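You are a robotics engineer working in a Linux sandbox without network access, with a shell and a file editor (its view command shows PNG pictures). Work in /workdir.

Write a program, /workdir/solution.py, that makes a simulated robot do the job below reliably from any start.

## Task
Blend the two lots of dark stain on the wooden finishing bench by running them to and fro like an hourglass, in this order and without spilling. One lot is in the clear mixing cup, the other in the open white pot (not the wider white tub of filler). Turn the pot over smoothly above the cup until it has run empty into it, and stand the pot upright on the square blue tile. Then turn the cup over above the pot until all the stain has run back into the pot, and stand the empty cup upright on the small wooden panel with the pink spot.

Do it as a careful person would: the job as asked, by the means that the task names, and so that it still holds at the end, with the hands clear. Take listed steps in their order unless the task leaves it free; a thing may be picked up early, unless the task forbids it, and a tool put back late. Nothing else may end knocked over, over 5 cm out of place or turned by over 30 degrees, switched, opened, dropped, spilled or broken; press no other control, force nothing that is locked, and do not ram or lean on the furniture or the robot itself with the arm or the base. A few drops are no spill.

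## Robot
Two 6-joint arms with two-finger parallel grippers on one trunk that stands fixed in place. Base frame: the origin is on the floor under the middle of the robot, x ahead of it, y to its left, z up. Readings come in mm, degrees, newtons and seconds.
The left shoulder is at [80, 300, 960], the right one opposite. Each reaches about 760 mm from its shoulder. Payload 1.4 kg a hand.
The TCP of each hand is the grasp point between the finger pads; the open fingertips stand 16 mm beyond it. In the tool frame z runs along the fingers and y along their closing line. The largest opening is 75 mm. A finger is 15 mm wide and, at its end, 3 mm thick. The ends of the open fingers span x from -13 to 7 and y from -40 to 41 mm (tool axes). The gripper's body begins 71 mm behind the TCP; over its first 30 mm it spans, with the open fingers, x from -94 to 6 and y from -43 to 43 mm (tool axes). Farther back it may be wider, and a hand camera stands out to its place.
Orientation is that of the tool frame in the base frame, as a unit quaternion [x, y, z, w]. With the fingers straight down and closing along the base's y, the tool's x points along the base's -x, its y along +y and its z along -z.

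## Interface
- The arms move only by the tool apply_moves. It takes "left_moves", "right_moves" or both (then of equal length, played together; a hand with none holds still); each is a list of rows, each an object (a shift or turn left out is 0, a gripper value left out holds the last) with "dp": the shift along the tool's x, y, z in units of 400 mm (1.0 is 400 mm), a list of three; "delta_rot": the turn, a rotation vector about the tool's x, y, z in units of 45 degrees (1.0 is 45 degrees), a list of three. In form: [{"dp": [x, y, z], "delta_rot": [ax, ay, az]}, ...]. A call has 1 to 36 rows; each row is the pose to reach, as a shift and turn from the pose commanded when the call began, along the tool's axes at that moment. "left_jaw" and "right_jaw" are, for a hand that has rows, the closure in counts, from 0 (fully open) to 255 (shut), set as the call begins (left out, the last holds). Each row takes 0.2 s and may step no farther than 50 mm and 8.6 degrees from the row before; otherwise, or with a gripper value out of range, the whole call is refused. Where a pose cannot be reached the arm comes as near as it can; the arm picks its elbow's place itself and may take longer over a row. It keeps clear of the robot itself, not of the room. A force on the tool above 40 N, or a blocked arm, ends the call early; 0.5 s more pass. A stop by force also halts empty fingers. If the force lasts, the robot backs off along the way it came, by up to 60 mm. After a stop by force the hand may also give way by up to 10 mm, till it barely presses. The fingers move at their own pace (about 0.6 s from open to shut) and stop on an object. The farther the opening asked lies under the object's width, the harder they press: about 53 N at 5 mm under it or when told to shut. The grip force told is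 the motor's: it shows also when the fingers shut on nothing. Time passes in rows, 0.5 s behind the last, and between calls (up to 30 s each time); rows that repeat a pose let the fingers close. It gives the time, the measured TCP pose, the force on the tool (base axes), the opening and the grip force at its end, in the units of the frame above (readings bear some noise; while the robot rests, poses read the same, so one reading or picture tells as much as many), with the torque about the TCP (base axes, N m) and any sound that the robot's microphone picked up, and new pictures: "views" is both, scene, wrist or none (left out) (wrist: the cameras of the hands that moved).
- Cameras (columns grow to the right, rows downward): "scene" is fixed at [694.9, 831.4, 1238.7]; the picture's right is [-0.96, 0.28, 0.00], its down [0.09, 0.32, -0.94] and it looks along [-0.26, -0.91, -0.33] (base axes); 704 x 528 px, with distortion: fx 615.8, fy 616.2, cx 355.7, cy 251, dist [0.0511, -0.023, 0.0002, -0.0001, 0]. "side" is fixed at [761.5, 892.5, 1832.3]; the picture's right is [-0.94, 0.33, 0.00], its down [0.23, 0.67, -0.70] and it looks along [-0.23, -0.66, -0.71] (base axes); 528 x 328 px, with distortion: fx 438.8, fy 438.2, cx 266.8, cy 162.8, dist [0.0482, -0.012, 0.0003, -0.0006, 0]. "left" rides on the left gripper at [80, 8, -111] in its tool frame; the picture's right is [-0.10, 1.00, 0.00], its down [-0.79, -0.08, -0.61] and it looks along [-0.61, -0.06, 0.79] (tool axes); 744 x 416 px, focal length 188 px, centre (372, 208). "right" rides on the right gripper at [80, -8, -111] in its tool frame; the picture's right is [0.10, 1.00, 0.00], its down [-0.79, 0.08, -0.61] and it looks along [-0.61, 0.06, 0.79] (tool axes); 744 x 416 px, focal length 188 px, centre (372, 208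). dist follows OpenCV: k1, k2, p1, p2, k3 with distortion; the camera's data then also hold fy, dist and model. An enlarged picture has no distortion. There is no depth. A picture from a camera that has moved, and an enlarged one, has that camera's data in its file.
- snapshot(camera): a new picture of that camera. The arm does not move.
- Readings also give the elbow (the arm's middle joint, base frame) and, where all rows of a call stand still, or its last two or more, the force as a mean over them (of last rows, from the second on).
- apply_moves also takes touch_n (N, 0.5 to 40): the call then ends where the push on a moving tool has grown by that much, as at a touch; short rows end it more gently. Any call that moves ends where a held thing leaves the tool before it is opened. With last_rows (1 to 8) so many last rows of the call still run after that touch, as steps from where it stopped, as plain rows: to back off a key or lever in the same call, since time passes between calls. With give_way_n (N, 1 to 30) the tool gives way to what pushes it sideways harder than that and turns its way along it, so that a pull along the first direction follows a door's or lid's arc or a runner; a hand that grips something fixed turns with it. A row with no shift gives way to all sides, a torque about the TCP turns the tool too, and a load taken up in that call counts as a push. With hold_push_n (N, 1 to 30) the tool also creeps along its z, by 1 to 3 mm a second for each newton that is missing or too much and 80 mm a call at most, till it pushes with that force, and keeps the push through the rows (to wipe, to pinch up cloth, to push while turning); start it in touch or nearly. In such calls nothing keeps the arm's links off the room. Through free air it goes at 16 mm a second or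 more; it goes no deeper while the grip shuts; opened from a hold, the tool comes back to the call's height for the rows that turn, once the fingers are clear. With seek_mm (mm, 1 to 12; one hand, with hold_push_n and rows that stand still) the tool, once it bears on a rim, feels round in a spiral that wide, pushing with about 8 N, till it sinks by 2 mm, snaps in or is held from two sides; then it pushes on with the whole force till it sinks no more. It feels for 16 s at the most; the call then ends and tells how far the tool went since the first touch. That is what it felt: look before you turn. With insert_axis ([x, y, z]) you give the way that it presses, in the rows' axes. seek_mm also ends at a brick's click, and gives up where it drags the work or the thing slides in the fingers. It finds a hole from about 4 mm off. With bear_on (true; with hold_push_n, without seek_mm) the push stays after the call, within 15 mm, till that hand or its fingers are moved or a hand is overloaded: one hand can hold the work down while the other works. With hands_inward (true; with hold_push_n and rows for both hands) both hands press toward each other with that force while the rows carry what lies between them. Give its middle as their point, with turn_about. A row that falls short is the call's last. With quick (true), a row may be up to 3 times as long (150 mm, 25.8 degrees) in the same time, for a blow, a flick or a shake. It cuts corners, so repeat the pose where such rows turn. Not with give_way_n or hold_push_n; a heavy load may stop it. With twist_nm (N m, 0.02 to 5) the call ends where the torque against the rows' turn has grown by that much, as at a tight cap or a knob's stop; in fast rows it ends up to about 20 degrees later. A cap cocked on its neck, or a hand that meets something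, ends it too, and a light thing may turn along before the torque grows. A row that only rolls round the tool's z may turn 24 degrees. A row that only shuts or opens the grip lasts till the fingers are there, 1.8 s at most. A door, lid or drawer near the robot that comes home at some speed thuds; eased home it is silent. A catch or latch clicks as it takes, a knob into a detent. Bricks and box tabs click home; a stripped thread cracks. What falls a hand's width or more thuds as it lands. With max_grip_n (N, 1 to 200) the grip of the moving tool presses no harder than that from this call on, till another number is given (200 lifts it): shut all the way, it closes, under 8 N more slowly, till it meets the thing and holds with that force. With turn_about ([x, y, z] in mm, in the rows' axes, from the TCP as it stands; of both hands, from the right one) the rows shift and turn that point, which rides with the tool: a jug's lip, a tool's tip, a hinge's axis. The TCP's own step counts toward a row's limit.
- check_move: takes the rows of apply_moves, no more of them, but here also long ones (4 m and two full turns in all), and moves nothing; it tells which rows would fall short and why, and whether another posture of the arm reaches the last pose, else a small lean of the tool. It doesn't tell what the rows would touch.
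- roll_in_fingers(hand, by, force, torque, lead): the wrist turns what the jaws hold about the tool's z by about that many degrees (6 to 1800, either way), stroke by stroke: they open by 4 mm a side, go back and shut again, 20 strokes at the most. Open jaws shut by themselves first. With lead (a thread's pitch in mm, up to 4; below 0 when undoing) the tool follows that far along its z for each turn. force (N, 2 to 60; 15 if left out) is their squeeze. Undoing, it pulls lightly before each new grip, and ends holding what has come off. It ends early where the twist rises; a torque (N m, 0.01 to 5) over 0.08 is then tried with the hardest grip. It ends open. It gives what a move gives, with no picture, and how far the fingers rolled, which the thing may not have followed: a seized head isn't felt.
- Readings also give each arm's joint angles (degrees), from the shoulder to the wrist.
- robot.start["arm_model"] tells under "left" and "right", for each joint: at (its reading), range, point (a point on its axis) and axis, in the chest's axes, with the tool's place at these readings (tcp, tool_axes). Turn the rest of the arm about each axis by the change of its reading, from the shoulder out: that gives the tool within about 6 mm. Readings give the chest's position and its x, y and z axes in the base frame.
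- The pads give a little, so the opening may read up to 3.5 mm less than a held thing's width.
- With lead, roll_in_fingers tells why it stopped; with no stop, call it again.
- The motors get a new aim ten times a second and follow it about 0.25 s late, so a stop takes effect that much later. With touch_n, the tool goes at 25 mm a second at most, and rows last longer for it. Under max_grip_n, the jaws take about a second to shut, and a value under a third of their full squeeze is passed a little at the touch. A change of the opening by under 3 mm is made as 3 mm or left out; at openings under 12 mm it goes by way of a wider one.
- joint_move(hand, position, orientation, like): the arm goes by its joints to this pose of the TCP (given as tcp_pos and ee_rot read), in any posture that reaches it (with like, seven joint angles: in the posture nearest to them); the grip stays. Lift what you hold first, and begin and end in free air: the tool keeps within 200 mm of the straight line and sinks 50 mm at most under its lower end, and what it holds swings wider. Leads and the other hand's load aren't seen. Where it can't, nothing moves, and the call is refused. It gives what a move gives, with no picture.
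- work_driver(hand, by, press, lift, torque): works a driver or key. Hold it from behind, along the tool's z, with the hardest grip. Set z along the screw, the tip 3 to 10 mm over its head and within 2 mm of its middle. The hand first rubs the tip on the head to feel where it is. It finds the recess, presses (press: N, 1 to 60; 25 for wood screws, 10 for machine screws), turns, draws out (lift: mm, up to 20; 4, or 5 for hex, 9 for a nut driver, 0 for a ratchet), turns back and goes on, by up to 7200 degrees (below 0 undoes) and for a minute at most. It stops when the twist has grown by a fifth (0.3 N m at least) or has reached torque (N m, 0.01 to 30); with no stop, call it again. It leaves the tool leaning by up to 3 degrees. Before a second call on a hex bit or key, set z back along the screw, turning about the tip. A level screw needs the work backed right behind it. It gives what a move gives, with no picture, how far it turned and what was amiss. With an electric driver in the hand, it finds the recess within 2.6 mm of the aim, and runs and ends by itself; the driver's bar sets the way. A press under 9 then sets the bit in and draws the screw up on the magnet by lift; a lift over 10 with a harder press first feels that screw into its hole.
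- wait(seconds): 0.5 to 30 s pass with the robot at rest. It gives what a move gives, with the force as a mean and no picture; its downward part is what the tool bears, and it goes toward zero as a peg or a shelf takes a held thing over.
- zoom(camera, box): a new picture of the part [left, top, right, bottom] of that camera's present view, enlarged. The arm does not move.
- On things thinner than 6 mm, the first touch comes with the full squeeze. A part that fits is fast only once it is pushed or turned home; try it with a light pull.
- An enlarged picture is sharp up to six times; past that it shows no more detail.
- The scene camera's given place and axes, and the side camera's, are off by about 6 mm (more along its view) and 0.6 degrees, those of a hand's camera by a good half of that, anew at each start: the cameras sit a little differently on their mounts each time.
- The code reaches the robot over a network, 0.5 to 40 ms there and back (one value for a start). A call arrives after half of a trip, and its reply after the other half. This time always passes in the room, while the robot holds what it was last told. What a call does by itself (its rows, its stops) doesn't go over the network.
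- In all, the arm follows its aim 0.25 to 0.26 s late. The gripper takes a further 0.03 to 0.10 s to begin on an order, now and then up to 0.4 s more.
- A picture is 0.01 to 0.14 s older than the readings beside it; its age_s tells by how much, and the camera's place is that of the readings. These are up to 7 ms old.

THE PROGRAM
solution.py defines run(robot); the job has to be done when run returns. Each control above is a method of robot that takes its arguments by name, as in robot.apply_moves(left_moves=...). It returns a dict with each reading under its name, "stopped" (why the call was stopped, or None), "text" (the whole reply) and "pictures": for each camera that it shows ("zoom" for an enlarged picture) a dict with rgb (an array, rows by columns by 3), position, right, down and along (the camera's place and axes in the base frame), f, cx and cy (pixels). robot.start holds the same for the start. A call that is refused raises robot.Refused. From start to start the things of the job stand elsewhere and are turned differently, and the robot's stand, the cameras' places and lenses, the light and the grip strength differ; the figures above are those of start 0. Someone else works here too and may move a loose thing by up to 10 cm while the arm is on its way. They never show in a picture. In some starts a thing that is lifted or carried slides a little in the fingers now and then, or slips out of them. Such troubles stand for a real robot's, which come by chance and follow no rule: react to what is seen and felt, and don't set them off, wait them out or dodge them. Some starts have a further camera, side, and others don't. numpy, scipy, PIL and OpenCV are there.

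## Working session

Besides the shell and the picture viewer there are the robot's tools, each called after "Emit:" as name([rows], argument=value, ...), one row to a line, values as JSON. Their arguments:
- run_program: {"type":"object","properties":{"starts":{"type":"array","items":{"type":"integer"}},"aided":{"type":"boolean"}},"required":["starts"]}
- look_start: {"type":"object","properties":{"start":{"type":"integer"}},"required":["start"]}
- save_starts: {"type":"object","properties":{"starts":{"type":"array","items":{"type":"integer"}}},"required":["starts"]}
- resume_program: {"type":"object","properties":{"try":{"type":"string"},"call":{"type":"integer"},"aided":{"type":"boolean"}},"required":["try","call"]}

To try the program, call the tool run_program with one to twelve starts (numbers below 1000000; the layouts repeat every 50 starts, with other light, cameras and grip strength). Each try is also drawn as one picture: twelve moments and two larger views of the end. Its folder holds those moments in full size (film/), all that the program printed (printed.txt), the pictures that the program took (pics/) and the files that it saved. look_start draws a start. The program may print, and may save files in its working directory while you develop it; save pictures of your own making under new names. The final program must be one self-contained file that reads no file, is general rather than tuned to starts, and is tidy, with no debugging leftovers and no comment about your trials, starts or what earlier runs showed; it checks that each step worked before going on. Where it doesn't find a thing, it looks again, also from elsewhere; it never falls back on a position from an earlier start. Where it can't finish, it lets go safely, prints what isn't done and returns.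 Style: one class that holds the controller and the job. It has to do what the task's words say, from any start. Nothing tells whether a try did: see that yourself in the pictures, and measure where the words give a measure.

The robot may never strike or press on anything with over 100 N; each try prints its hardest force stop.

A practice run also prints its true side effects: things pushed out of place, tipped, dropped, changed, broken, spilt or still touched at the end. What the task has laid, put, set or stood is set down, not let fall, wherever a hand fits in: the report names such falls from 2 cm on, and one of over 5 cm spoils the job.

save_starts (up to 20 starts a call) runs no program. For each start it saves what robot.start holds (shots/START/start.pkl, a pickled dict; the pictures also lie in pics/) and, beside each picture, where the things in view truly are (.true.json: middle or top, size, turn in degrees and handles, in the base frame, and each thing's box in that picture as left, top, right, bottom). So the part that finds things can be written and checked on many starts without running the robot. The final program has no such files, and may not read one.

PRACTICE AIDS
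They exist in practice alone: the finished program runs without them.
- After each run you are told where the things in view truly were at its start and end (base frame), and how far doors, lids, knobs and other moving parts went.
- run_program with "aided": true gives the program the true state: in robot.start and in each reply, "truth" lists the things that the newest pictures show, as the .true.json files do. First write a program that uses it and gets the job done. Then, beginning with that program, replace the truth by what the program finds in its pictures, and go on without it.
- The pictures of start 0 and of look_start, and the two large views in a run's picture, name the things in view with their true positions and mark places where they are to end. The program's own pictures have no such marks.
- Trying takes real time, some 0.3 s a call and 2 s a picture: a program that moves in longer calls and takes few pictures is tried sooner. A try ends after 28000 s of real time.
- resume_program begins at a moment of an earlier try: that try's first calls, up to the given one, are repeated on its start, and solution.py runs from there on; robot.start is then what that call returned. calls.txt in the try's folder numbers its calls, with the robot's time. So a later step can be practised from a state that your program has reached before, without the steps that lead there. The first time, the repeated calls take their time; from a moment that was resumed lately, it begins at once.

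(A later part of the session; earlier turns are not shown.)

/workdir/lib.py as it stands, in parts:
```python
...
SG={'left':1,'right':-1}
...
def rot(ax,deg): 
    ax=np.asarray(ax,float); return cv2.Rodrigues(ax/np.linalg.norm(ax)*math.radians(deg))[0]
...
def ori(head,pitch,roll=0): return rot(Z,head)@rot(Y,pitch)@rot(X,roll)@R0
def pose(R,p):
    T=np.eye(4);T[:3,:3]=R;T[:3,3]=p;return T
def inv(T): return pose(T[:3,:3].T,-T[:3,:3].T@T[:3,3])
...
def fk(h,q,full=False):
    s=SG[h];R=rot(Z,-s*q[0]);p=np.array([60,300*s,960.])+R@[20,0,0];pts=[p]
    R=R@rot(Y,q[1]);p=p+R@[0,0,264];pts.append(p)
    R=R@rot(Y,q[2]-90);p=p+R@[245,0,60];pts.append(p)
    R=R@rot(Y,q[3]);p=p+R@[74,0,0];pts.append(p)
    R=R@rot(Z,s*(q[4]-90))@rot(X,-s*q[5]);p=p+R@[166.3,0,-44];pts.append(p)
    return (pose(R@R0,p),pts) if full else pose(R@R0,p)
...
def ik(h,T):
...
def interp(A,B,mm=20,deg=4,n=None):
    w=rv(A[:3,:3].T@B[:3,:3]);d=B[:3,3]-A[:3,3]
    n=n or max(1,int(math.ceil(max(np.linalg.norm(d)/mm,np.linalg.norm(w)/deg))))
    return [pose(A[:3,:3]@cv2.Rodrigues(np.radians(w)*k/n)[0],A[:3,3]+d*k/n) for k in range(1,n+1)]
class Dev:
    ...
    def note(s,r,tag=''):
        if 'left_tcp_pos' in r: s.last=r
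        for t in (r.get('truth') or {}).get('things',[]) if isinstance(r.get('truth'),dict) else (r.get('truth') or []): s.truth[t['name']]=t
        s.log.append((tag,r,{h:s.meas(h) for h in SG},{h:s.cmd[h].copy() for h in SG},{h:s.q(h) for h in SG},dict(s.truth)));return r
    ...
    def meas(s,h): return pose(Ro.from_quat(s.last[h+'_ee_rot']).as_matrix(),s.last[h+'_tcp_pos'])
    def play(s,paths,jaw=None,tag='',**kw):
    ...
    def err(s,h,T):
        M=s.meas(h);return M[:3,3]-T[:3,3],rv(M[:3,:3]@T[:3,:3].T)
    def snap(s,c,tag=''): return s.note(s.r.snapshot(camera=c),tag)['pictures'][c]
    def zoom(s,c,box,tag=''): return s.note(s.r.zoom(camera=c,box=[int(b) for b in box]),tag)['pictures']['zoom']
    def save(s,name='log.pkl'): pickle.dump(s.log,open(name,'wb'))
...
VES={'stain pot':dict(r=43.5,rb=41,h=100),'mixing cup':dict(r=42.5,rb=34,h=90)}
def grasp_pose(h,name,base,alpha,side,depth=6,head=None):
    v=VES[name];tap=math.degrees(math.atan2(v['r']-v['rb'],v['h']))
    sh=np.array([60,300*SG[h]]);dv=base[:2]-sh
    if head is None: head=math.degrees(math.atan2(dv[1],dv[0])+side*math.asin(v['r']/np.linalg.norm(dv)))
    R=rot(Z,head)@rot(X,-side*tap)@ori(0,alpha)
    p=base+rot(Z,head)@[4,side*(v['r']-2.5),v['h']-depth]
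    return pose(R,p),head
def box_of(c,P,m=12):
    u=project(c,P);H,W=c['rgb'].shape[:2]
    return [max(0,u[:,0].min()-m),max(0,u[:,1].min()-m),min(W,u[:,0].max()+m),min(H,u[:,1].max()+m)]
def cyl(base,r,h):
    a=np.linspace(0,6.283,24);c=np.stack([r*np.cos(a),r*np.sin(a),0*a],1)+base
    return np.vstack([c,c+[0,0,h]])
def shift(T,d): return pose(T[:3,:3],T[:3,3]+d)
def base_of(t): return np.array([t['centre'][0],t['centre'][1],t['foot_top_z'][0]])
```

View /workdir/v/a.png

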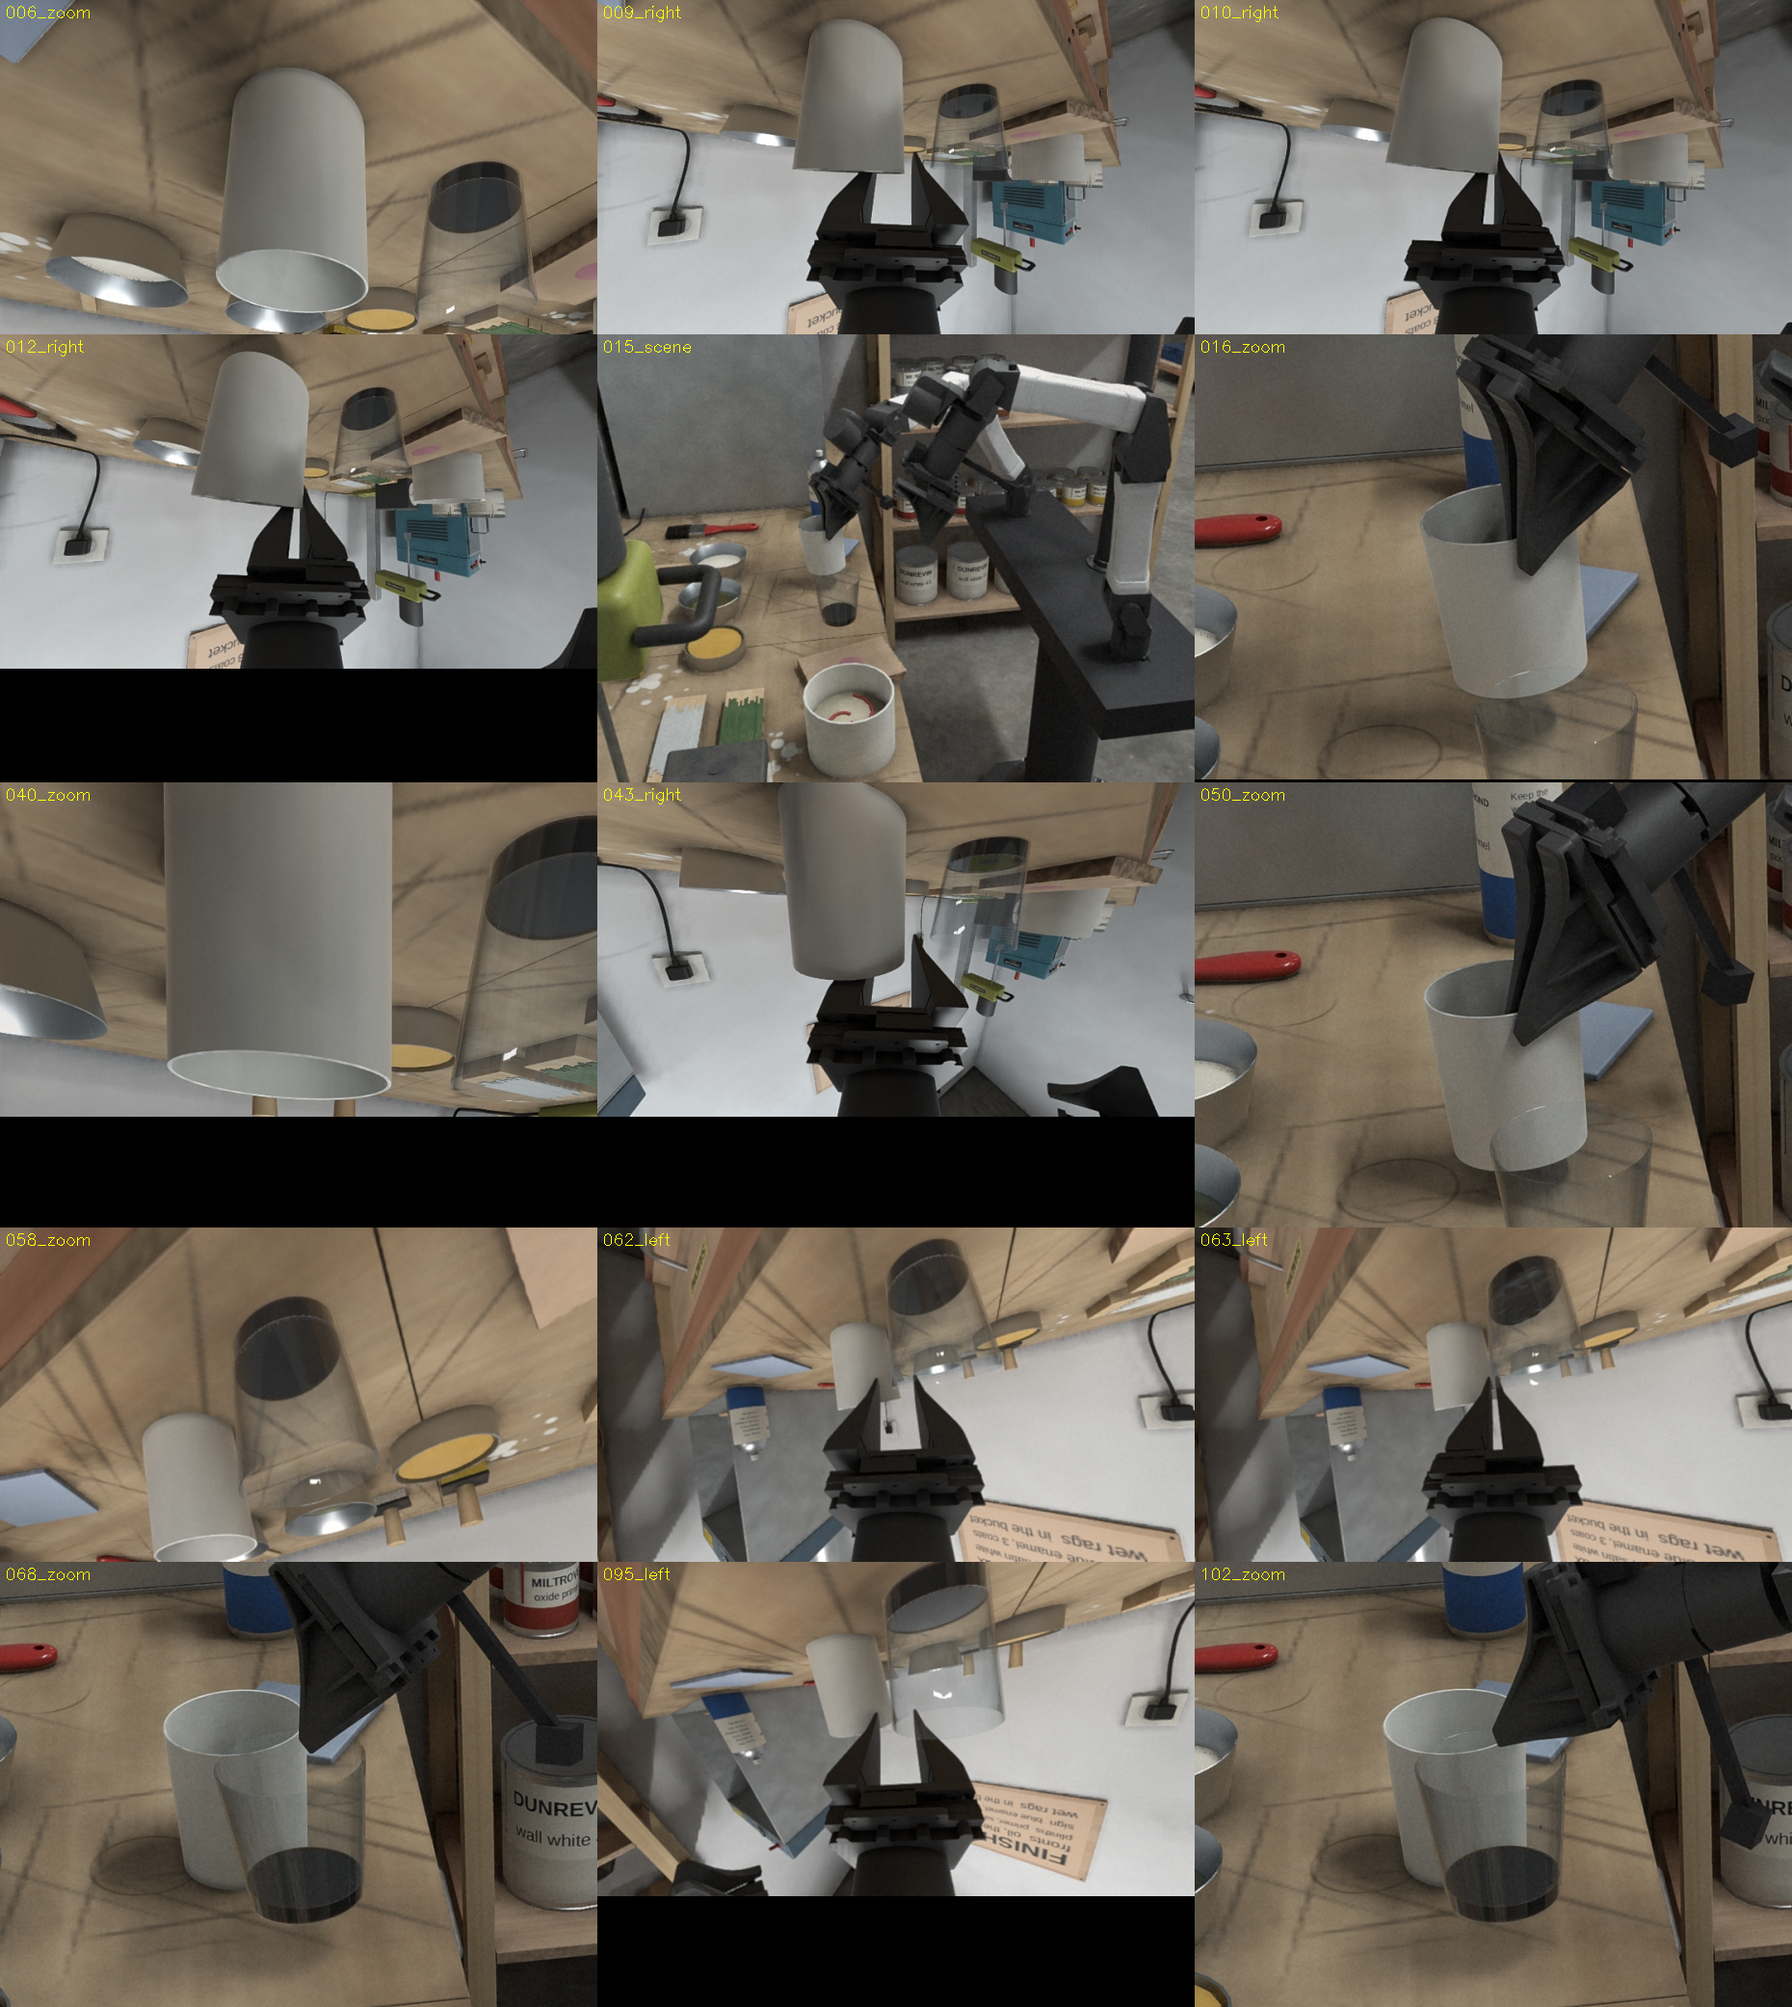

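```bash
cd /workdir; cat > an1.py <<'E'
from lib import *
import sys
L=pickle.load(open(sys.argv[1]+'/log.pkl','rb'))
for h in SG:
  for hyp in (0,1):
    if hyp==0 and len(sys.argv)<3: continue
    D=np.eye(4) if hyp==0 else pose(ori(0,90),[400,300*SG[h],890])@inv(L[0][3][h])
    prev=None
    for tag,r,M,C,Q,T in L[:62]:
        if h+'_tcp_pos' not in r: continue
        qc=ik(h,D@C[h]);qm=ik(h,M[h])
        if prev is not None and np.abs(qc-prev).max()<.01 and tag!='shut': continue
        print(h,'%5s'%tag,'dq',qc-prev if prev is not None else '','err',np.round(qm-qc,2).tolist(),M[h][:3,3]-(D@C[h])[:3,3],r[h+'_force'])
        prev=qc
E
python3 an1.py runs/005_start3 | grep right; python3 - <<'E'
import pickle,numpy as np
A=[]
for n in range(60):
    s=pickle.load(open(f'/workdir/shots/{n}/start.pkl','rb'));A.append(s['right_joint angles']+s['right_tcp_pos'])
print(np.mean(A,0),np.std(A,0))
import sys;sys.path.insert(0,'/workdir')
from lib import *
print(ik('right',pose(ori(0,90),[400,-300,890])),ik('right',pose(ori(0,90),[398,-300,884.5])))
E
```

```text
right start dq  err [-0.2, -0.32, 1.78, -1.69, -0.46, -0.32] [-2.1 -0.1 -5.7] [0.4, 0.0, -0.4]
right       dq [  0.4  -5.1 -19.1  24.5   0.5   0.5] err [-0.58, -0.5, 3.43, -2.36, -0.91, -0.7] [ -2.8  -1.2 -11.5] [-0.4, 0.3, -2.3]
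right       dq [ 13.  -16.2  -1.1 -12.6  -0.9  -1.9] err [-0.53, -1.0, 3.22, -1.28, -0.56, 0.13] [-3.7 -2.4 -9.6] [3.8, 0.6, 2.0]
right       dq [ 17.9   9.3  14.7 -43.9   1.7   0.4] err [-0.23, -1.8, 2.38, -1.71, -0.41, 0.39] [-3.4 -2.6  2.5] [-0.7, -1.3, 1.9]
right       dq [ -0.1  17.7 -13.7  -4.   -0.1  -0. ] err [-0.11, -1.72, 3.28, -2.04, -0.38, 0.45] [-4.8 -2.5 -1.4] [-6.4, -5.1, -3.0]
right       dq [ 0.1  0.7 -0.8  0.1  0.1 -0.3] err [-0.18, -1.71, 3.26, -2.05, -0.55, 0.32] [-4.5 -2.6 -1.3] [-6.0, -3.1, -1.9]
right    in dq [-0.   4.5  1.9 -6.4 -0.  -0. ] err [-0.12, -1.66, 2.42, -1.78, -0.53, 0.29] [-3.  -1.2  4.1] [-3.0, -0.8, 0.0]
right  shut dq [0. 0. 0. 0. 0. 0.] err [-0.08, -1.71, 2.31, -2.5, 0.45, -0.13] [ 0.7 -2.1  7.4] [-3.8, -1.2, 1.7]
right    up dq [  0.   -0.1 -13.5  13.6   0.    0. ] err [-0.21, -1.43, 4.15, -1.55, -0.31, 0.16] [ -6.4  -5.2 -11. ] [-0.4, -0.3, -2.5]
right       dq [ -0.    0.1  13.5 -13.6  -0.   -0. ] err [-0.08, -1.45, 1.26, -1.49, -0.11, 0.18] [ 0.4 -0.1  9.5] [1.1, 0.8, 3.3]
right       dq [ 0.  -4.5 -4.2  8.7  0.   0. ] err [-0.15, -0.03, 2.92, -2.05, -0.05, 0.18] [ -1.9  -2.6 -14.9] [-0.5, -0.5, -2.1]
right       dq [ -0.1 -23.6  30.  -16.4  -0.4   0.1] err [-0.0, -0.22, 1.68, -1.31, 0.07, 0.06] [-1.7 -1.3 -6.7] [5.5, 3.9, 2.0]
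right       dq [ -0.1  18.  -12.4  -5.5  -0.1  -0. ] err [0.04, -1.47, 2.94, -1.44, 0.19, 0.16] [-6.3 -3.9 -3.4] [-6.4, -4.4, -1.8]
right       dq [-0.   0.7 -0.9 -0.3 -0.4  0. ] err [0.0, -1.36, 2.68, -1.63, 0.08, 0.1] [-4.9 -3.1 -1.8] [-4.4, -2.4, -0.8]
right    in dq [-0.   5.4  0.9 -6.4 -0.  -0. ] err [0.08, -1.25, 2.01, -1.65, 0.16, 0.14] [-3.1 -1.4  2.9] [-0.1, -1.2, 2.3]
right  shut dq [0. 0. 0. 0. 0. 0.] err [0.04, -1.27, 1.74, -2.15, 0.45, -0.19] [-0.3 -1.4  6.8] [-2.5, -1.8, 2.3]
right    up dq [ 0.  -2.5 -9.9 12.5  0.   0. ] err [-0.08, 0.76, 3.11, -0.92, 0.06, 0.02] [ -5.7  -4.6 -28.2] [0.8, -0.4, -4.4]
right       dq [ -0.    2.5   9.9 -12.5  -0.   -0. ] err [-0.02, -1.42, 0.86, -0.85, 0.05, 0.03] [-0.6 -0.8 10.6] [0.6, -0.9, 3.7]
right       dq [ 0.  -5.8 -2.7  8.5  0.   0. ] err [-0.04, -0.01, 2.85, -2.19, 0.07, 0.09] [ -3.2  -2.5 -14.4] [0.3, 0.0, -2.5]
right       dq [  0.4 -20.8  25.3 -14.    0.1  -0.2] err [-0.06, -0.02, 1.37, -0.94, -0.21, 0.33] [-2.2 -1.  -7.3] [6.9, 3.9, 1.4]
right       dq [ -0.   18.7 -12.5  -6.1  -0.   -0. ] err [-0.07, -1.2, 2.36, -1.05, -0.2, 0.24] [-6.  -3.6 -2.8] [-5.3, -3.7, -0.6]
right       dq [ 0.1  0.7 -0.6 -0.6  0.  -0. ] err [-0.16, -1.05, 1.89, -0.82, -0.29, 0.32] [-4.5 -3.4 -1.5] [0.0, 0.0, 0.5]
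right    in dq [-0.   6.3 -0.  -6.3 -0.  -0. ] err [-0.11, -1.01, 1.65, -0.92, -0.39, 0.22] [-4.  -2.2  1. ] [-4.7, -4.2, 0.3]
right  shut dq [0. 0. 0. 0. 0. 0.] err [-0.08, -1.06, 1.35, -2.54, 0.21, -0.32] [ 0.8 -1.4  9.8] [-3.3, -1.3, 1.0]
right    up dq [ 0.  -4.3 -7.7 12.   0.   0. ] err [-0.1, 0.91, 2.67, -0.41, -0.06, 0.16] [ -6.1  -4.6 -28.7] [-0.3, -0.7, -4.2]
right       dq [ -0.    4.3   7.7 -12.   -0.   -0. ] err [0.01, -1.28, 0.71, -0.72, 0.12, 0.21] [-1.  -0.7 10.2] [-2.1, -1.1, 3.0]
right       dq [ 0.  -7.  -1.4  8.4  0.   0. ] err [-0.06, 0.4, 2.14, -1.77, -0.06, 0.24] [ -2.9  -2.1 -14.2] [0.5, -0.3, -3.3]
right       dq [-18.2 -20.3 -23.5  84.2  -1.1   0.1] err [-0.15, -1.66, 3.71, -2.29, -0.22, 0.14] [-2.6 -0.8 -7.1] [2.0, 0.6, 1.1]
right  shut dq [0. 0. 0. 0. 0. 0.] err [-0.19, -1.74, 3.79, -2.4, -0.23, 0.11] [-2.5 -1.  -6.9] [0.5, 0.9, -1.4]
[-7.33333333e-02  2.67683333e+01  0.00000000e+00  9.32933333e+01
  5.98083333e+01  8.99283333e+01 -2.65000000e-01  3.97558333e+02
 -3.00446667e+02  8.84538333e+02] [0.23371398 0.08849043 0.         0.07498148 0.23187041 0.37017638
 0.08129166 1.21165062 1.58034455 0.42859914]
[ 0.  27.1 91.5 61.4 90.   0. ] [ 0. 27. 93. 60. 90.  0.]
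```

```bash
cd /workdir; sed -i 's/for hyp in (0,1):/for hyp in (0,):/; s/    if hyp==0 and len(sys.argv)<3: continue//; s/L\[:62\]/L/' an1.py; python3 an1.py runs/005_start3 | cut -c1-150 | awk 'NR<16 || /right/' | head -48
```

```text
left start dq  err [0.0, 0.0, 0.0, 0.0, 0.0, 0.0] [0. 0. 0.] [-0.1, -0.4, -0.2]
left       dq [  0.2  -5.8 -17.8  23.8   0.3   0.2] err [-0.31, 0.8, 0.04, 0.19, -0.22, -0.19] [-0.4  1.2 -4.2] [-2.1, -0.4, -3.5]
left       dq [ 13.  -16.8  -0.6 -12.6  -1.   -1.7] err [-0.34, 0.36, 0.44, 0.19, -0.27, 0.23] [-0.6  1.3 -4.7] [3.9, -1.3, 3.0]
left  shut dq [0. 0. 0. 0. 0. 0.] err [-0.25, 0.42, 0.3, 0.27, -0.25, 0.2] [-0.6  0.8 -4.4] [0.4, 0.2, -0.4]
left  shut dq [0. 0. 0. 0. 0. 0.] err [-0.19, 0.34, 0.24, 0.2, -0.23, 0.14] [-0.4  0.5 -3.5] [1.5, 0.4, -0.7]
left  shut dq [0. 0. 0. 0. 0. 0.] err [-0.24, 0.41, -0.01, 0.37, -0.36, 0.13] [-0.4  0.4 -2.8] [0.7, 0.0, 0.1]
left       dq [ 15.8   0.4  27.3 -47.8   5.8  -1.3] err [-0.33, -0.64, 0.24, -0.04, -0.49, 0.36] [-0.8  1.4  3.1] [1.9, -1.4, 2.3]
left       dq [ -0.3  17.6 -10.3  -7.2  -0.2  -0.2] err [-0.13, -0.74, 1.03, -0.04, -0.17, 0.38] [-3.5  2.3 -0.7] [-6.2, 3.2, -2.7]
left       dq [ 0.1  0.7 -1.   0.1  0.2 -0.4] err [-0.13, -0.5, 0.37, 0.01, -0.36, 0.28] [-1.4  0.7  1.7] [-3.4, 3.0, -1.5]
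left    in dq [-0.1  5.3  1.7 -6.9 -0.  -0. ] err [-0.04, -0.75, -0.37, 0.5, -0.22, 0.22] [ 0.1 -0.5  8. ] [0.1, 0.7, 2.7]
left  shut dq [0. 0. 0. 0. 0. 0.] err [-0.01, -0.66, -0.35, 0.15, -0.02, 0.23] [ 1.1 -0.7  8. ] [-0.7, 0.1, 1.4]
left    up dq [  0.   -2.4 -10.3  12.7   0.    0. ] err [-0.1, 0.94, 0.86, 0.04, -0.27, 0.07] [ -2.4   1.5 -14.8] [-0.8, 0.5, -2.8]
left       dq [  0.    2.4  10.3 -12.7   0.    0. ] err [-0.07, -0.69, -0.54, 0.88, -0.17, 0.21] [-0.2  0.1  7.6] [0.8, 0.1, 2.7]
left       dq [ 0.1 -5.6 -3.5  9.1  0.   0. ] err [-0.05, 0.73, 0.76, -0.8, -0.09, 0.1] [-0.   0.1 -9.7] [0.3, 0.7, -2.2]
left       dq [ -0.3 -21.9  24.1 -12.   -0.7  -0.3] err [-0.01, 0.64, -0.59, 0.46, 0.25, 0.15] [ 1.6 -0.1 -1.9] [4.3, -2.4, 1.8]
right start dq  err [0.0, 0.0, 0.0, 0.0, 0.0, 0.0] [0. 0. 0.] [0.4, 0.0, -0.4]
right       dq [  0.2  -5.9 -18.1  24.2   0.5   0.3] err [-0.22, 0.58, 0.65, -0.43, -0.46, -0.23] [-0.2 -0.1 -5.7] [-0.4, 0.3, -2.3]
right       dq [ 13.  -16.8  -0.6 -12.6  -1.   -1.7] err [-0.1, 0.69, -0.03, 0.6, 0.05, 0.4] [-0.6 -0.6 -4.6] [3.8, 0.6, 2.0]
right       dq [ 18.3   9.9  13.9 -43.7   2.    0.7] err [-0.21, -0.69, -0.04, 0.04, -0.13, 0.28] [-0.2 -1.5  5.8] [-0.7, -1.3, 1.9]
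right       dq [ -0.   17.8 -13.6  -4.2  -0.   -0. ] err [-0.14, -0.66, 0.74, -0.12, -0.13, 0.3] [-1.7 -1.9  1.4] [-6.4, -5.1, -3.0]
right       dq [ 0.1  0.7 -0.7  0.1  0.1 -0.3] err [-0.21, -0.64, 0.7, -0.13, -0.31, 0.16] [-1.4 -2.1  1.5] [-6.0, -3.1, -1.9]
right    in dq [-0.   4.7  1.6 -6.3 -0.  -0. ] err [-0.18, -0.8, 0.14, 0.07, -0.31, 0.12] [-0.1 -1.   6.7] [-3.0, -0.8, 0.0]
right  shut dq [0. 0. 0. 0. 0. 0.] err [-0.13, -0.85, 0.02, -0.64, 0.67, -0.3] [ 3.6 -1.9 10. ] [-3.8, -1.2, 1.7]
right    up dq [  0.   -0.7 -12.6  13.3   0.    0. ] err [-0.23, -0.02, 0.97, 0.65, -0.06, 0.01] [-3.3 -4.5 -8.4] [-0.4, -0.3, -2.5]
right       dq [  0.    0.7  12.6 -13.3   0.    0. ] err [-0.13, -0.59, -1.03, 0.37, 0.11, 0.01] [ 3.3  0.1 12.1] [1.1, 0.8, 3.3]
right       dq [ 0.  -4.8 -3.8  8.5  0.   0. ] err [-0.18, 1.12, 0.22, -0.08, 0.2, 0.03] [  1.2  -2.  -12.1] [-0.5, -0.5, -2.1]
right       dq [ -0.1 -23.4  29.3 -16.   -0.4   0.1] err [0.01, 0.65, -0.41, 0.34, 0.32, -0.11] [ 1.5 -0.2 -3.4] [5.5, 3.9, 2.0]
right       dq [ -0.   18.1 -12.5  -5.6  -0.   -0. ] err [0.01, -0.73, 0.9, 0.3, 0.4, -0.03] [-3.3 -3.3 -0.7] [-6.4, -4.4, -1.8]
right       dq [-0.   0.7 -0.9 -0.3 -0.4  0. ] err [-0.03, -0.62, 0.63, 0.12, 0.29, -0.1] [-1.8 -2.6  0.9] [-4.4, -2.4, -0.8]
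right    in dq [-0.   5.6  0.7 -6.3 -0.  -0. ] err [0.02, -0.7, 0.17, 0.06, 0.35, -0.07] [-0.2 -1.1  5.5] [-0.1, -1.2, 2.3]
right  shut dq [0. 0. 0. 0. 0. 0.] err [-0.02, -0.72, -0.1, -0.43, 0.63, -0.4] [ 2.6 -1.1  9.4] [-2.5, -1.8, 2.3]
right    up dq [ 0.  -2.9 -9.4 12.3  0.   0. ] err [-0.11, 1.71, 0.75, 0.93, 0.27, -0.18] [ -2.6  -3.9 -25.6] [0.8, -0.4, -4.4]
right       dq [  0.    2.9   9.4 -12.3   0.    0. ] err [-0.08, -0.87, -0.98, 0.86, 0.23, -0.18] [ 2.3 -0.5 13.2] [0.6, -0.9, 3.7]
right       dq [ 0.  -6.  -2.4  8.4  0.   0. ] err [-0.07, 0.79, 0.71, -0.42, 0.28, -0.11] [ -0.   -1.9 -11.7] [0.3, 0.0, -2.5]
right       dq [  0.3 -20.7  25.  -13.9   0.1  -0.2] err [-0.06, 0.65, -0.5, 0.7, -0.0, 0.11] [ 1.   0.1 -4.1] [6.9, 3.9, 1.4]
right       dq [  0.   18.9 -12.7  -6.2   0.    0. ] err [-0.11, -0.71, 0.61, 0.64, -0.04, 0.01] [-2.9 -3.  -0.2] [-5.3, -3.7, -0.6]
right       dq [ 0.1  0.7 -0.6 -0.6  0.  -0. ] err [-0.21, -0.56, 0.15, 0.87, -0.14, 0.08] [-1.4 -2.8  1.1] [0.0, 0.0, 0.5]
right    in dq [-0.   6.5 -0.2 -6.3 -0.  -0. ] err [-0.18, -0.7, 0.11, 0.74, -0.26, -0.02] [-1.  -2.   3.5] [-4.7, -4.2, 0.3]
right  shut dq [0. 0. 0. 0. 0. 0.] err [-0.15, -0.74, -0.19, -0.87, 0.34, -0.56] [ 3.8 -1.2 12.3] [-3.3, -1.3, 1.0]
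right    up dq [ 0.  -4.7 -7.3 11.9  0.   0. ] err [-0.14, 1.57, 0.72, 1.32, 0.1, -0.07] [ -2.9  -3.9 -26.2] [-0.3, -0.7, -4.2]
right       dq [  0.    4.7   7.3 -11.9   0.    0. ] err [-0.07, -0.97, -0.83, 0.94, 0.25, -0.03] [ 2.  -0.5 12.7] [-2.1, -1.1, 3.0]
right       dq [ 0.  -7.2 -1.1  8.3  0.   0. ] err [-0.11, 0.95, 0.32, -0.07, 0.1, 0.01] [  0.3  -1.4 -11.6] [0.5, -0.3, -3.3]
right       dq [-18.7 -21.4 -22.   84.   -1.5  -0.4] err [0.27, 0.03, 0.46, -0.41, 0.39, 0.42] [ 0.5  1.  -2.1] [2.0, 0.6, 1.1]
right  shut dq [0. 0. 0. 0. 0. 0.] err [0.24, -0.05, 0.54, -0.51, 0.38, 0.39] [ 0.6  0.8 -1.9] [0.5, 0.9, -1.4]
right  shut dq [0. 0. 0. 0. 0. 0.] err [0.17, 0.01, 0.27, -0.41, 0.39, 0.44] [ 1.   0.5 -0.9] [-1.4, 0.7, -0.1]
right  shut dq [0. 0. 0. 0. 0. 0.] err [0.18, -0.02, 0.24, -0.36, 0.4, 0.44] [ 0.8  0.5 -0.7] [-1.1, 1.0, 0.5]
```

```bash
cd /workdir; cat >> lib.py <<'E'
FR=np.array([.15,.72,.65,.3,.25,.2]);KP=np.array([80,80,80,40,10,10.])
def jac(h,q,p):
    T=fk(h,q);P=(T@[*p,1])[:3];J=[]
    for j in range(6):
        e=np.zeros(6);e[j]=.1;J.append(((fk(h,q+e)@[*p,1])[:3]-P)/math.radians(.1)/1000)
    return np.array(J).T
class Dev2(Dev):
    def __init__(s,robot):
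        super().__init__(robot);s.b={h:np.zeros(6) for h in SG};s.load={h:(0,np.zeros(3)) for h in SG};s.aim={h:s.meas(h) for h in SG};s.rec=[]
    def track(s,h,path,**kw):
        q0=ik(h,s.meas(h));b=s.b[h];out=[];w,com=s.load[h]
        for T in path:
            q=ik(h,T);b=np.clip(b+(q-q0)/.12,-1,1);q0=q
            sag=np.degrees(-w*jac(h,q,com)[2]/KP) if w else 0*q
            out.append(fk(h,q+FR*b-sag))
        s.b[h]=b;s.aim[h]=path[-1];r=s.play({h:out},**kw)
        s.rec.append((h,q,b,sag,ik(h,s.meas(h))-q));return r
    def to(s,h,T,mm=25,deg=4,**kw): return s.track(h,interp(s.aim[h],T,mm,deg),**kw)
def pour_path(V,name,head,alpha,side,tap,rim,n=40,end=-15,back=12):
    v=VES[name];out=[];a_=np.linspace(0,6.283,25)[:-1]
    S=np.vstack([np.stack([(v['rb']+(v['r']-v['rb'])*f)*np.cos(a_),(v['rb']+(v['r']-v['rb'])*f)*np.sin(a_),0*a_+f*v['h']],1) for f in np.linspace(0,1,11)])
    for k in range(n+1):
        f=.25+.75*k/n
        R=ori(head,alpha+(end-alpha)*f**2,side*116*f);Rv=R@V[:3,:3];a=Rv[:,2];u=-Z+a[2]*a;u/=np.linalg.norm(u)
        lip=R@(V@[0,0,v['h'],1])[:3]+v['r']*u;dr=np.array([a[0],a[1],0])/np.hypot(a[0],a[1])
        p=rim-back*dr-lip;P=S@Rv.T+R@V[:3,3]+p
        near=np.linalg.norm(P[:,:2]-rim[:2],axis=1)<54
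        p[2]+=max(25,18+rim[2]-P[near,2].min())
        out.append((pose(R,p),math.degrees(math.acos(a[2]))))
    return out
E
cat > solution.py <<'E'
import sys; sys.path.insert(0,'/workdir')
from lib import *
def run(robot):
    d=Dev2(robot)
    try: job(d)
    finally: d.save(); pickle.dump(d.rec,open('rec.pkl','wb'))
def show(d,h,name,tag):
    t=d.truth[name];r=d.last;print(tag,t['centre'],t['tilt'],t['foot_top_z'],'err',d.err(h,d.aim[h])[0],'w',r[h+'_width'],'F',r[h+'_force'],{k:v for k,v in t.items() if k not in('name','centre','size','yaw','tilt','foot_top_z')})
def job(d):
    home={h:pose(ori(-10*SG[h],60),[400,250*SG[h],1100]) for h in SG}
    for h in SG: d.to(h,pose(ori(0,90),[380,300*SG[h],1000]));d.to(h,home[h])
    for h,name,other,goal,w in (('right','stain pot','mixing cup','wall tile',1.6),('left','mixing cup','stain pot','filled panel',1.8)):
        side=1;al=35;b=base_of(d.truth[name]);G,head=grasp_pose(h,name,b,al,side,depth=6);f=rot(Z,head)@X
        d.to(h,shift(G,-110*f+[0,0,100]),jaw=140)
        c=d.snap(h,'pre');d.zoom(h,box_of(c,cyl(b,45,100),22),'prez')
        d.to(h,shift(G,-15*f+[0,0,40]));show(d,h,name,'over')
        d.to(h,G,mm=8,views='wrist',tag='in');show(d,h,name,'in')
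        d.play({h:[d.cmd[h]]*6},jaw=255,views='wrist',tag='shut');show(d,h,name,'shut')
        V=inv(G)@pose(np.eye(3),b);d.load[h]=(w,(V@[0,0,30,1])[:3])
        d.to(h,shift(G,[0,0,130]),mm=12,views='wrist',tag='up');show(d,h,name,'up')
        o=base_of(d.truth[other]);rim=o+[0,0,VES[other]['h']]
        hd=math.degrees(math.atan2(o[1]-300*SG[h],o[0]-60))
        P=pour_path(V,name,hd,al,side,0,rim)
        U=pose(rot(Z,hd-head)@G[:3,:3],P[0][0][:3,3]);U[2,3]=G[2,3]+130
        d.to(h,U,mm=15,deg=3,views='wrist',tag='U');d.to(h,P[0][0],mm=10,deg=3,views='wrist',tag='P0')
        for i in range(0,40,5):
            d.track(h,[p[0] for p in P[i+1:i+6]],views='wrist',tag='pour');show(d,h,name,'pour %.0f %s'%(P[i+5][1],d.q(h)))
            if i in(5,10,15,20,35):
                cam='scene';c=d.log[0][1]['pictures'][cam];d.zoom(cam,box_of(c,cyl(o,100,230),5))
        d.note(d.r.wait(seconds=2));d.load[h]=(.5,d.load[h][1])
        d.track(h,[p[0] for p in P[::-2]]);d.to(h,U)
        g=base_of(d.truth[goal]);g[2]=d.truth[goal]['foot_top_z'][1]
        G2,head2=grasp_pose(h,name,g,al,side,depth=6);f=rot(Z,head2)@X
        d.to(h,shift(G2,[0,0,120]),views='wrist',tag='overgoal');d.to(h,shift(G2,[0,0,20]),mm=15,views='wrist',tag='low');show(d,h,name,'low')
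        for z in(10,5,0,-5): d.to(h,shift(G2,[0,0,z]),mm=3,views='wrist');show(d,h,name,'z%d'%z)
        d.load[h]=(0,0);d.play({h:[d.cmd[h]]*4},jaw=140)
        d.to(h,shift(G2,-15*f+[0,0,50]),mm=10,views='wrist');show(d,h,name,'off')
        d.to(h,shift(G2,-110*f+[0,0,100]),views='wrist');d.to(h,home[h])
E
```

```text
(no output)
```

Emit:
run_program(starts=[3], aided=true)

```text
start 3: the program crashed; ended at 18 s after 11 calls; force stops 0; side effects: stain pot is still touched; picture: runs/006_start3/film.png
truly, at the start (base frame, mm): stain pot middle [577.0, -39.0, 900.0], turned 3.0 degrees; mixing cup middle [555.0, 95.0, 895.0], turned 54.0 degrees; wall tile middle [548.0, -200.0, 853.0], turned 62.0 degrees; filled panel middle [546.0, 268.0, 859.0], turned -165.0 degrees; spray can middle [560.0, -380.0, 933.0], turned 90.0 degrees; filler tub middle [560.0, 432.0, 900.0], turned -90.0 degrees; spray can button middle [560.0, -380.0, 1028.0], slid to -0.0 (shut 0.0, open 4.0); painted slat middle [720.0, 392.0, 860.0], turned -90.0 degrees; sanding drawer middle [644.0, -190.0, 663.0], slid to 0.0 (shut 0.0, open 360.0); mixer speed dial middle [660.0, 555.0, 905.0], turned to 0.0 degrees (shut 0.0, open 160.0); wax tin middle [780.0, 172.0, 864.0], turned -90.0 degrees; painted slat middle [810.0, 392.0, 860.0], turned -90.0 degrees; primer dish middle [800.0, -128.0, 873.0], turned -180.0 degrees
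truly, at the end (base frame, mm): stain pot middle [571.0, -41.0, 1031.0], turned -11.0 degrees; mixing cup middle [555.0, 95.0, 895.0], turned 54.0 degrees; wall tile middle [548.0, -200.0, 853.0], turned 62.0 degrees; filled panel middle [546.0, 268.0, 859.0], turned -165.0 degrees; oil dish middle [800.0, 32.0, 873.0], turned -180.0 degrees; filler tub middle [560.0, 432.0, 900.0], turned -90.0 degrees; primer dish middle [800.0, -128.0, 873.0], turned -180.0 degrees; wax tin middle [780.0, 172.0, 864.0], turned -90.0 degrees; spray can middle [560.0, -380.0, 933.0], turned 90.0 degrees; oil pad middle [920.0, 92.0, 887.0], turned -90.0 degrees; painted slat middle [720.0, 392.0, 860.0], turned -90.0 degrees; mixer speed dial middle [660.0, 555.0, 905.0], turned to 0.0 degrees (shut 0.0, open 160.0)
truly, parts that move: spray can button slides from 0 (shut) to 4 (open) mm: -0 at the start, -0 to -0 on the way, -0 at the end; sanding drawer slides from 0 (shut) to 360 (open) mm: 0 at the start, 0 to 0 on the way, 0 at the end; mixer speed dial turns from 0 (shut) to 160 (open) degrees: 0 at the start, 0 to 0 on the way, 0 at the end
over [577.0, -39.0, 900.0] 0 [850.0, 950.0] err [ 0.2 -0.6 -0.9] w 34.0 F [-4.7, -2.2, 0.1] {}
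in [577.0, -39.0, 900.0] 0 [850.0, 950.0] err [-1.5 -1.5 -4.2] w 34.0 F [-1.2, -0.5, 3.5] {}
shut [576.0, -43.0, 903.0] 4 [849.0, 957.0] err [ 1.4 -1.1  0.3] w 9.2 F [-1.1, -0.4, 2.3] {}
up [571.0, -41.0, 1031.0] 5 [977.0, 1085.0] err [-2.4 -1.3 -0.2] w 8.8 F [-7.1, -5.1, -5.7] {}
Traceback (most recent call last):
  File "solution.py", line 5, in run
    try: job(d)
         ~~~^^^
  File "solution.py", line 25, in job
    d.to(h,U,mm=15,deg=3,views='wrist',tag='U');d.to(h,P[0][0],mm=10,deg=3,views='wrist',tag='P0')
    ~~~~^^^^^^^^^^^^^^^^^^^^^^^^^^^^^^^^^^^^^^^
  File "/workdir/lib.py", line 114, in to
    def to(s,h,T,mm=25,deg=4,**kw): return s.track(h,interp(s.aim[h],T,mm,deg),**kw)
                                           ~~~~~~~^^^^^^^^^^^^^^^^^^^^^^^^^^^^^^^^^^
  File "/workdir/lib.py", line 109, in track
    q=ik(h,T);b=np.clip(b+(q-q0)/.12,-1,1);q0=q
                           ~^~~
TypeError: unsupported operand type(s) for -: 'NoneType' and 'float'
```

```bash
cd /workdir; python3 - <<'E'
s=open('solution.py').read()
s=s.replace("side=1;al=35;","side=SG[h];al=28;")
s=s.replace("d.to(h,shift(G,[0,0,130]),mm=12","d.to(h,shift(G,[0,0,60]),mm=12")
s=s.replace("U=pose(rot(Z,hd-head)@G[:3,:3],P[0][0][:3,3]);U[2,3]=G[2,3]+130","U=grasp_pose(h,name,o+rot(Z,hd)@[-40,side*125,70],al,side,depth=6)[0]")
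s=s.replace("d.to(h,P[0][0],mm=10,deg=3,views='wrist',tag='P0')","d.to(h,shift(P[0][0],rot(Z,hd)@[-20,side*60,0]),mm=10,deg=3);d.to(h,P[0][0],mm=10,deg=3,views='wrist',tag='P0')")
s=s.replace("d.track(h,[p[0] for p in P[::-2]]);d.to(h,U)","d.track(h,[p[0] for p in P[::-2]]);d.to(h,shift(P[0][0],rot(Z,hd)@[-20,side*60,0]));d.to(h,U)")
s=s.replace("shift(G2,[0,0,120])","shift(G2,[0,0,60])")
open('solution.py','w').write(s)
s=open('lib.py').read()
s=s.replace("alpha+(end-alpha)*f**2","alpha+(end-alpha)*f")
open('lib.py','w').write(s)
from lib import *
for h,name,b,o,oh in (('right','stain pot',[577,-39,850.],[555,95,850.],90),('left','mixing cup',[555,95,850.],[548,-200,857.],100)):
    side=SG[h];b=np.array(b);o=np.array(o);G,head=grasp_pose(h,name,b,28,side);V=inv(G)@pose(np.eye(3),b)
    hd=math.degrees(math.atan2(o[1]-300*SG[h],o[0]-60));P=pour_path(V,name,hd,28,side,0,o+[0,0,oh])
    print(ik(h,grasp_pose(h,name,o+rot(Z,hd)@[-40,side*125,70],28,side,depth=6)[0]),ik(h,shift(P[0][0],rot(Z,hd)@[-20,side*60,0])))
    for T,t in P[::5]: print(round(t),T[:3,3],ik(h,T))
E
```

```text
[22.5 33.4 73.7 10.9 89.3  1.2] [ 25.   40.2  63.2   4.3  77.1 -33.1]
30 [ 631.6   51.7 1054.5] [ 32.   42.9  58.8   5.7  83.7 -31. ]
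41 [ 625.4   58.1 1053.1] [ 33.6  40.   68.6  -5.3  85.1 -41. ]
53 [ 616.1   64.7 1050.8] [ 35.4  38.2  77.3 -16.2  86.9 -51.3]
64 [ 604.2   71.6 1048. ] [ 37.4  37.4  84.7 -26.9  88.8 -61.7]
75 [ 590.5   78.7 1047.5] [ 39.4  37.6  90.5 -36.9  90.8 -72.5]
87 [ 575.6   86.1 1049.3] [ 41.4  38.6  94.7 -46.2  92.9 -83.5]
98 [ 560.5   93.7 1049.6] [ 43.4  40.7  97.5 -55.2  94.7 -94.8]
110 [ 545.8  101.5 1046.7] [  45.1   44.2   98.8  -64.    96.4 -106.4]
121 [ 532.6  109.6 1040.5] [  46.5   49.    98.3  -72.4   97.6 -118.1]
[30.4 54.1 38.9 24.9 86.7  4.3] None
34 [ 624.9 -166.6 1064.9] None
45 [ 617.4 -172.8 1063.7] None
57 [ 606.9 -178.6 1061.8] [ 43.4  56.9  41.6   0.7  87.7 -51.1]
68 [ 594.  -184.2 1059.6] [ 45.2  52.9  54.8 -12.5  89.5 -61.7]
79 [ 579.5 -189.8 1062.2] [ 47.   51.1  63.1 -23.1  91.3 -72.5]
91 [ 564.  -195.3 1064.8] [ 48.8  50.8  68.9 -32.6  93.1 -83.5]
102 [ 548.4 -200.9 1064.1] [ 50.4  52.   72.9 -41.8  94.7 -94.8]
114 [ 533.6 -206.8 1060.1] [  51.9   54.8   74.7  -50.5   96.1 -106.3]
125 [ 520.3 -213.1 1053.1] [  53.    59.    74.2  -58.3   97.1 -117.9]
```

```bash
cd /workdir; python3 - <<'E'
s=open('lib.py').read()
s=s.replace("f=.25+.75*k/n","f=.15+.85*k/n")
s=s.replace("R=ori(head,alpha+(end-alpha)*f,side*116*f);","R=rot(Z,head-side*8*f)@rot(X,side*118*f)@ori(0,alpha);")
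s=s.replace("p=rim-back*dr-lip;","p=rim-(back+14*(1-f))*dr-lip;")
open('lib.py','w').write(s)
s=open('solution.py').read()
s=s.replace("('left','mixing cup','stain pot','filled panel',1.8)","('right','mixing cup','stain pot','spot',1.8)")
s=s.replace("side=SG[h];al=28;","side=-1 if name=='stain pot' else 1;al=25;")
s=s.replace("def job(d):\n","def job(d):\n    d.truth['spot']=dict(centre=[560,0,850],foot_top_z=[850,850])\n")
s=s.replace("depth=6","depth=3")
open('solution.py','w').write(s)
from lib import *
for h,name,b,o,oh,side in (('right','stain pot',[577,-39,850.],[555,95,850.],90,-1),('right','mixing cup',[555,95,850.],[548,-200,857.],100,1)):
    b=np.array(b);o=np.array(o);G,head=grasp_pose(h,name,b,25,side);V=inv(G)@pose(np.eye(3),b)
    hd=math.degrees(math.atan2(o[1]-300*SG[h],o[0]-60));P=pour_path(V,name,hd,25,side,0,o+[0,0,oh])
    print(ik(h,G),ik(h,shift(G,[0,0,60])),ik(h,grasp_pose(h,name,o+rot(Z,hd)@[-40,side*125,70],25,side,depth=6)[0]),ik(h,shift(P[0][0],rot(Z,hd)@[-20,side*60,0])))
    for T,t in P[::5]: print(round(t),T[:3,3],ik(h,T))
E
```

```text
[ 22.4  30.   97.9 -12.9  89.4   1.3] [22.4 25.9 89.7 -0.7 89.4  1.3] [22.5 31.8 78.6  4.6 89.4  1.3] [ 23.1  39.1  59.   15.9  82.1 -22.9]
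19 [ 625.7   16.3 1054.8] [ 30.2  41.3  55.4  17.1  88.6 -20. ]
32 [ 621.5   23.6 1039. ] [ 33.3  39.5  64.9   7.2  95.5 -30.6]
44 [ 614.8   33.5 1040.3] [ 36.6  38.6  70.1  -0.2 102.1 -41.6]
57 [ 605.6   45.4 1046.2] [ 39.9  38.3  74.5  -8.2 108.  -53.3]
69 [ 594.5   58.8 1044.5] [ 42.9  39.2  79.7 -18.9 112.8 -65.9]
82 [ 581.8   73.  1047.8] [ 45.6  40.8  83.4 -29.7 116.2 -79.3]
94 [ 568.1   87.5 1049.7] [ 47.9  43.3  86.3 -41.  117.9 -93.3]
107 [ 554.   101.6 1047.6] [  49.5   46.9   88.3  -52.5  117.7 -107.5]
119 [ 540.1  114.6 1041.5] [  50.4   51.3   89.3  -63.4  115.7 -121.3]
[43.3 42.3 80.1 -7.4 93.1 -4.5] [43.3 39.  71.6  4.3 93.1 -4.5] [ 33.3   3.5 116.8  -5.3  93.5  -4.3] [ 32.1   8.3 103.7   2.3 102.4  25. ]
23 [ 533.5  -98.8 1049.5] [ 22.4   8.9 103.2   1.7  93.7  21. ]
36 [ 536.6 -107.7 1052.3] [ 18.    8.1 106.4  -3.   85.6  31. ]
48 [ 539.8 -119.9 1053.9] [ 13.4   7.9 110.4  -9.8  77.8  41.6]
61 [ 543.1 -135.  1058.6] [  8.9   8.4 114.1 -17.7  70.7  52.9]
73 [ 546.2 -152.4 1059.4] [  4.7  10.2 118.3 -28.4  64.7  65.4]
86 [ 548.9 -171.2 1063.8] [  1.   12.9 121.7 -39.9  60.3  79. ]
98 [ 551.2 -190.7 1064.5] [ -1.9  17.  124.8 -53.3  57.8  93.4]
111 [ 552.8 -209.9 1061.2] [ -4.   22.7 127.1 -67.5  57.6 108.2]
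123 [ 553.8 -228.1 1054.2] [ -5.2  29.4 128.5 -81.2  59.5 122.6]
```

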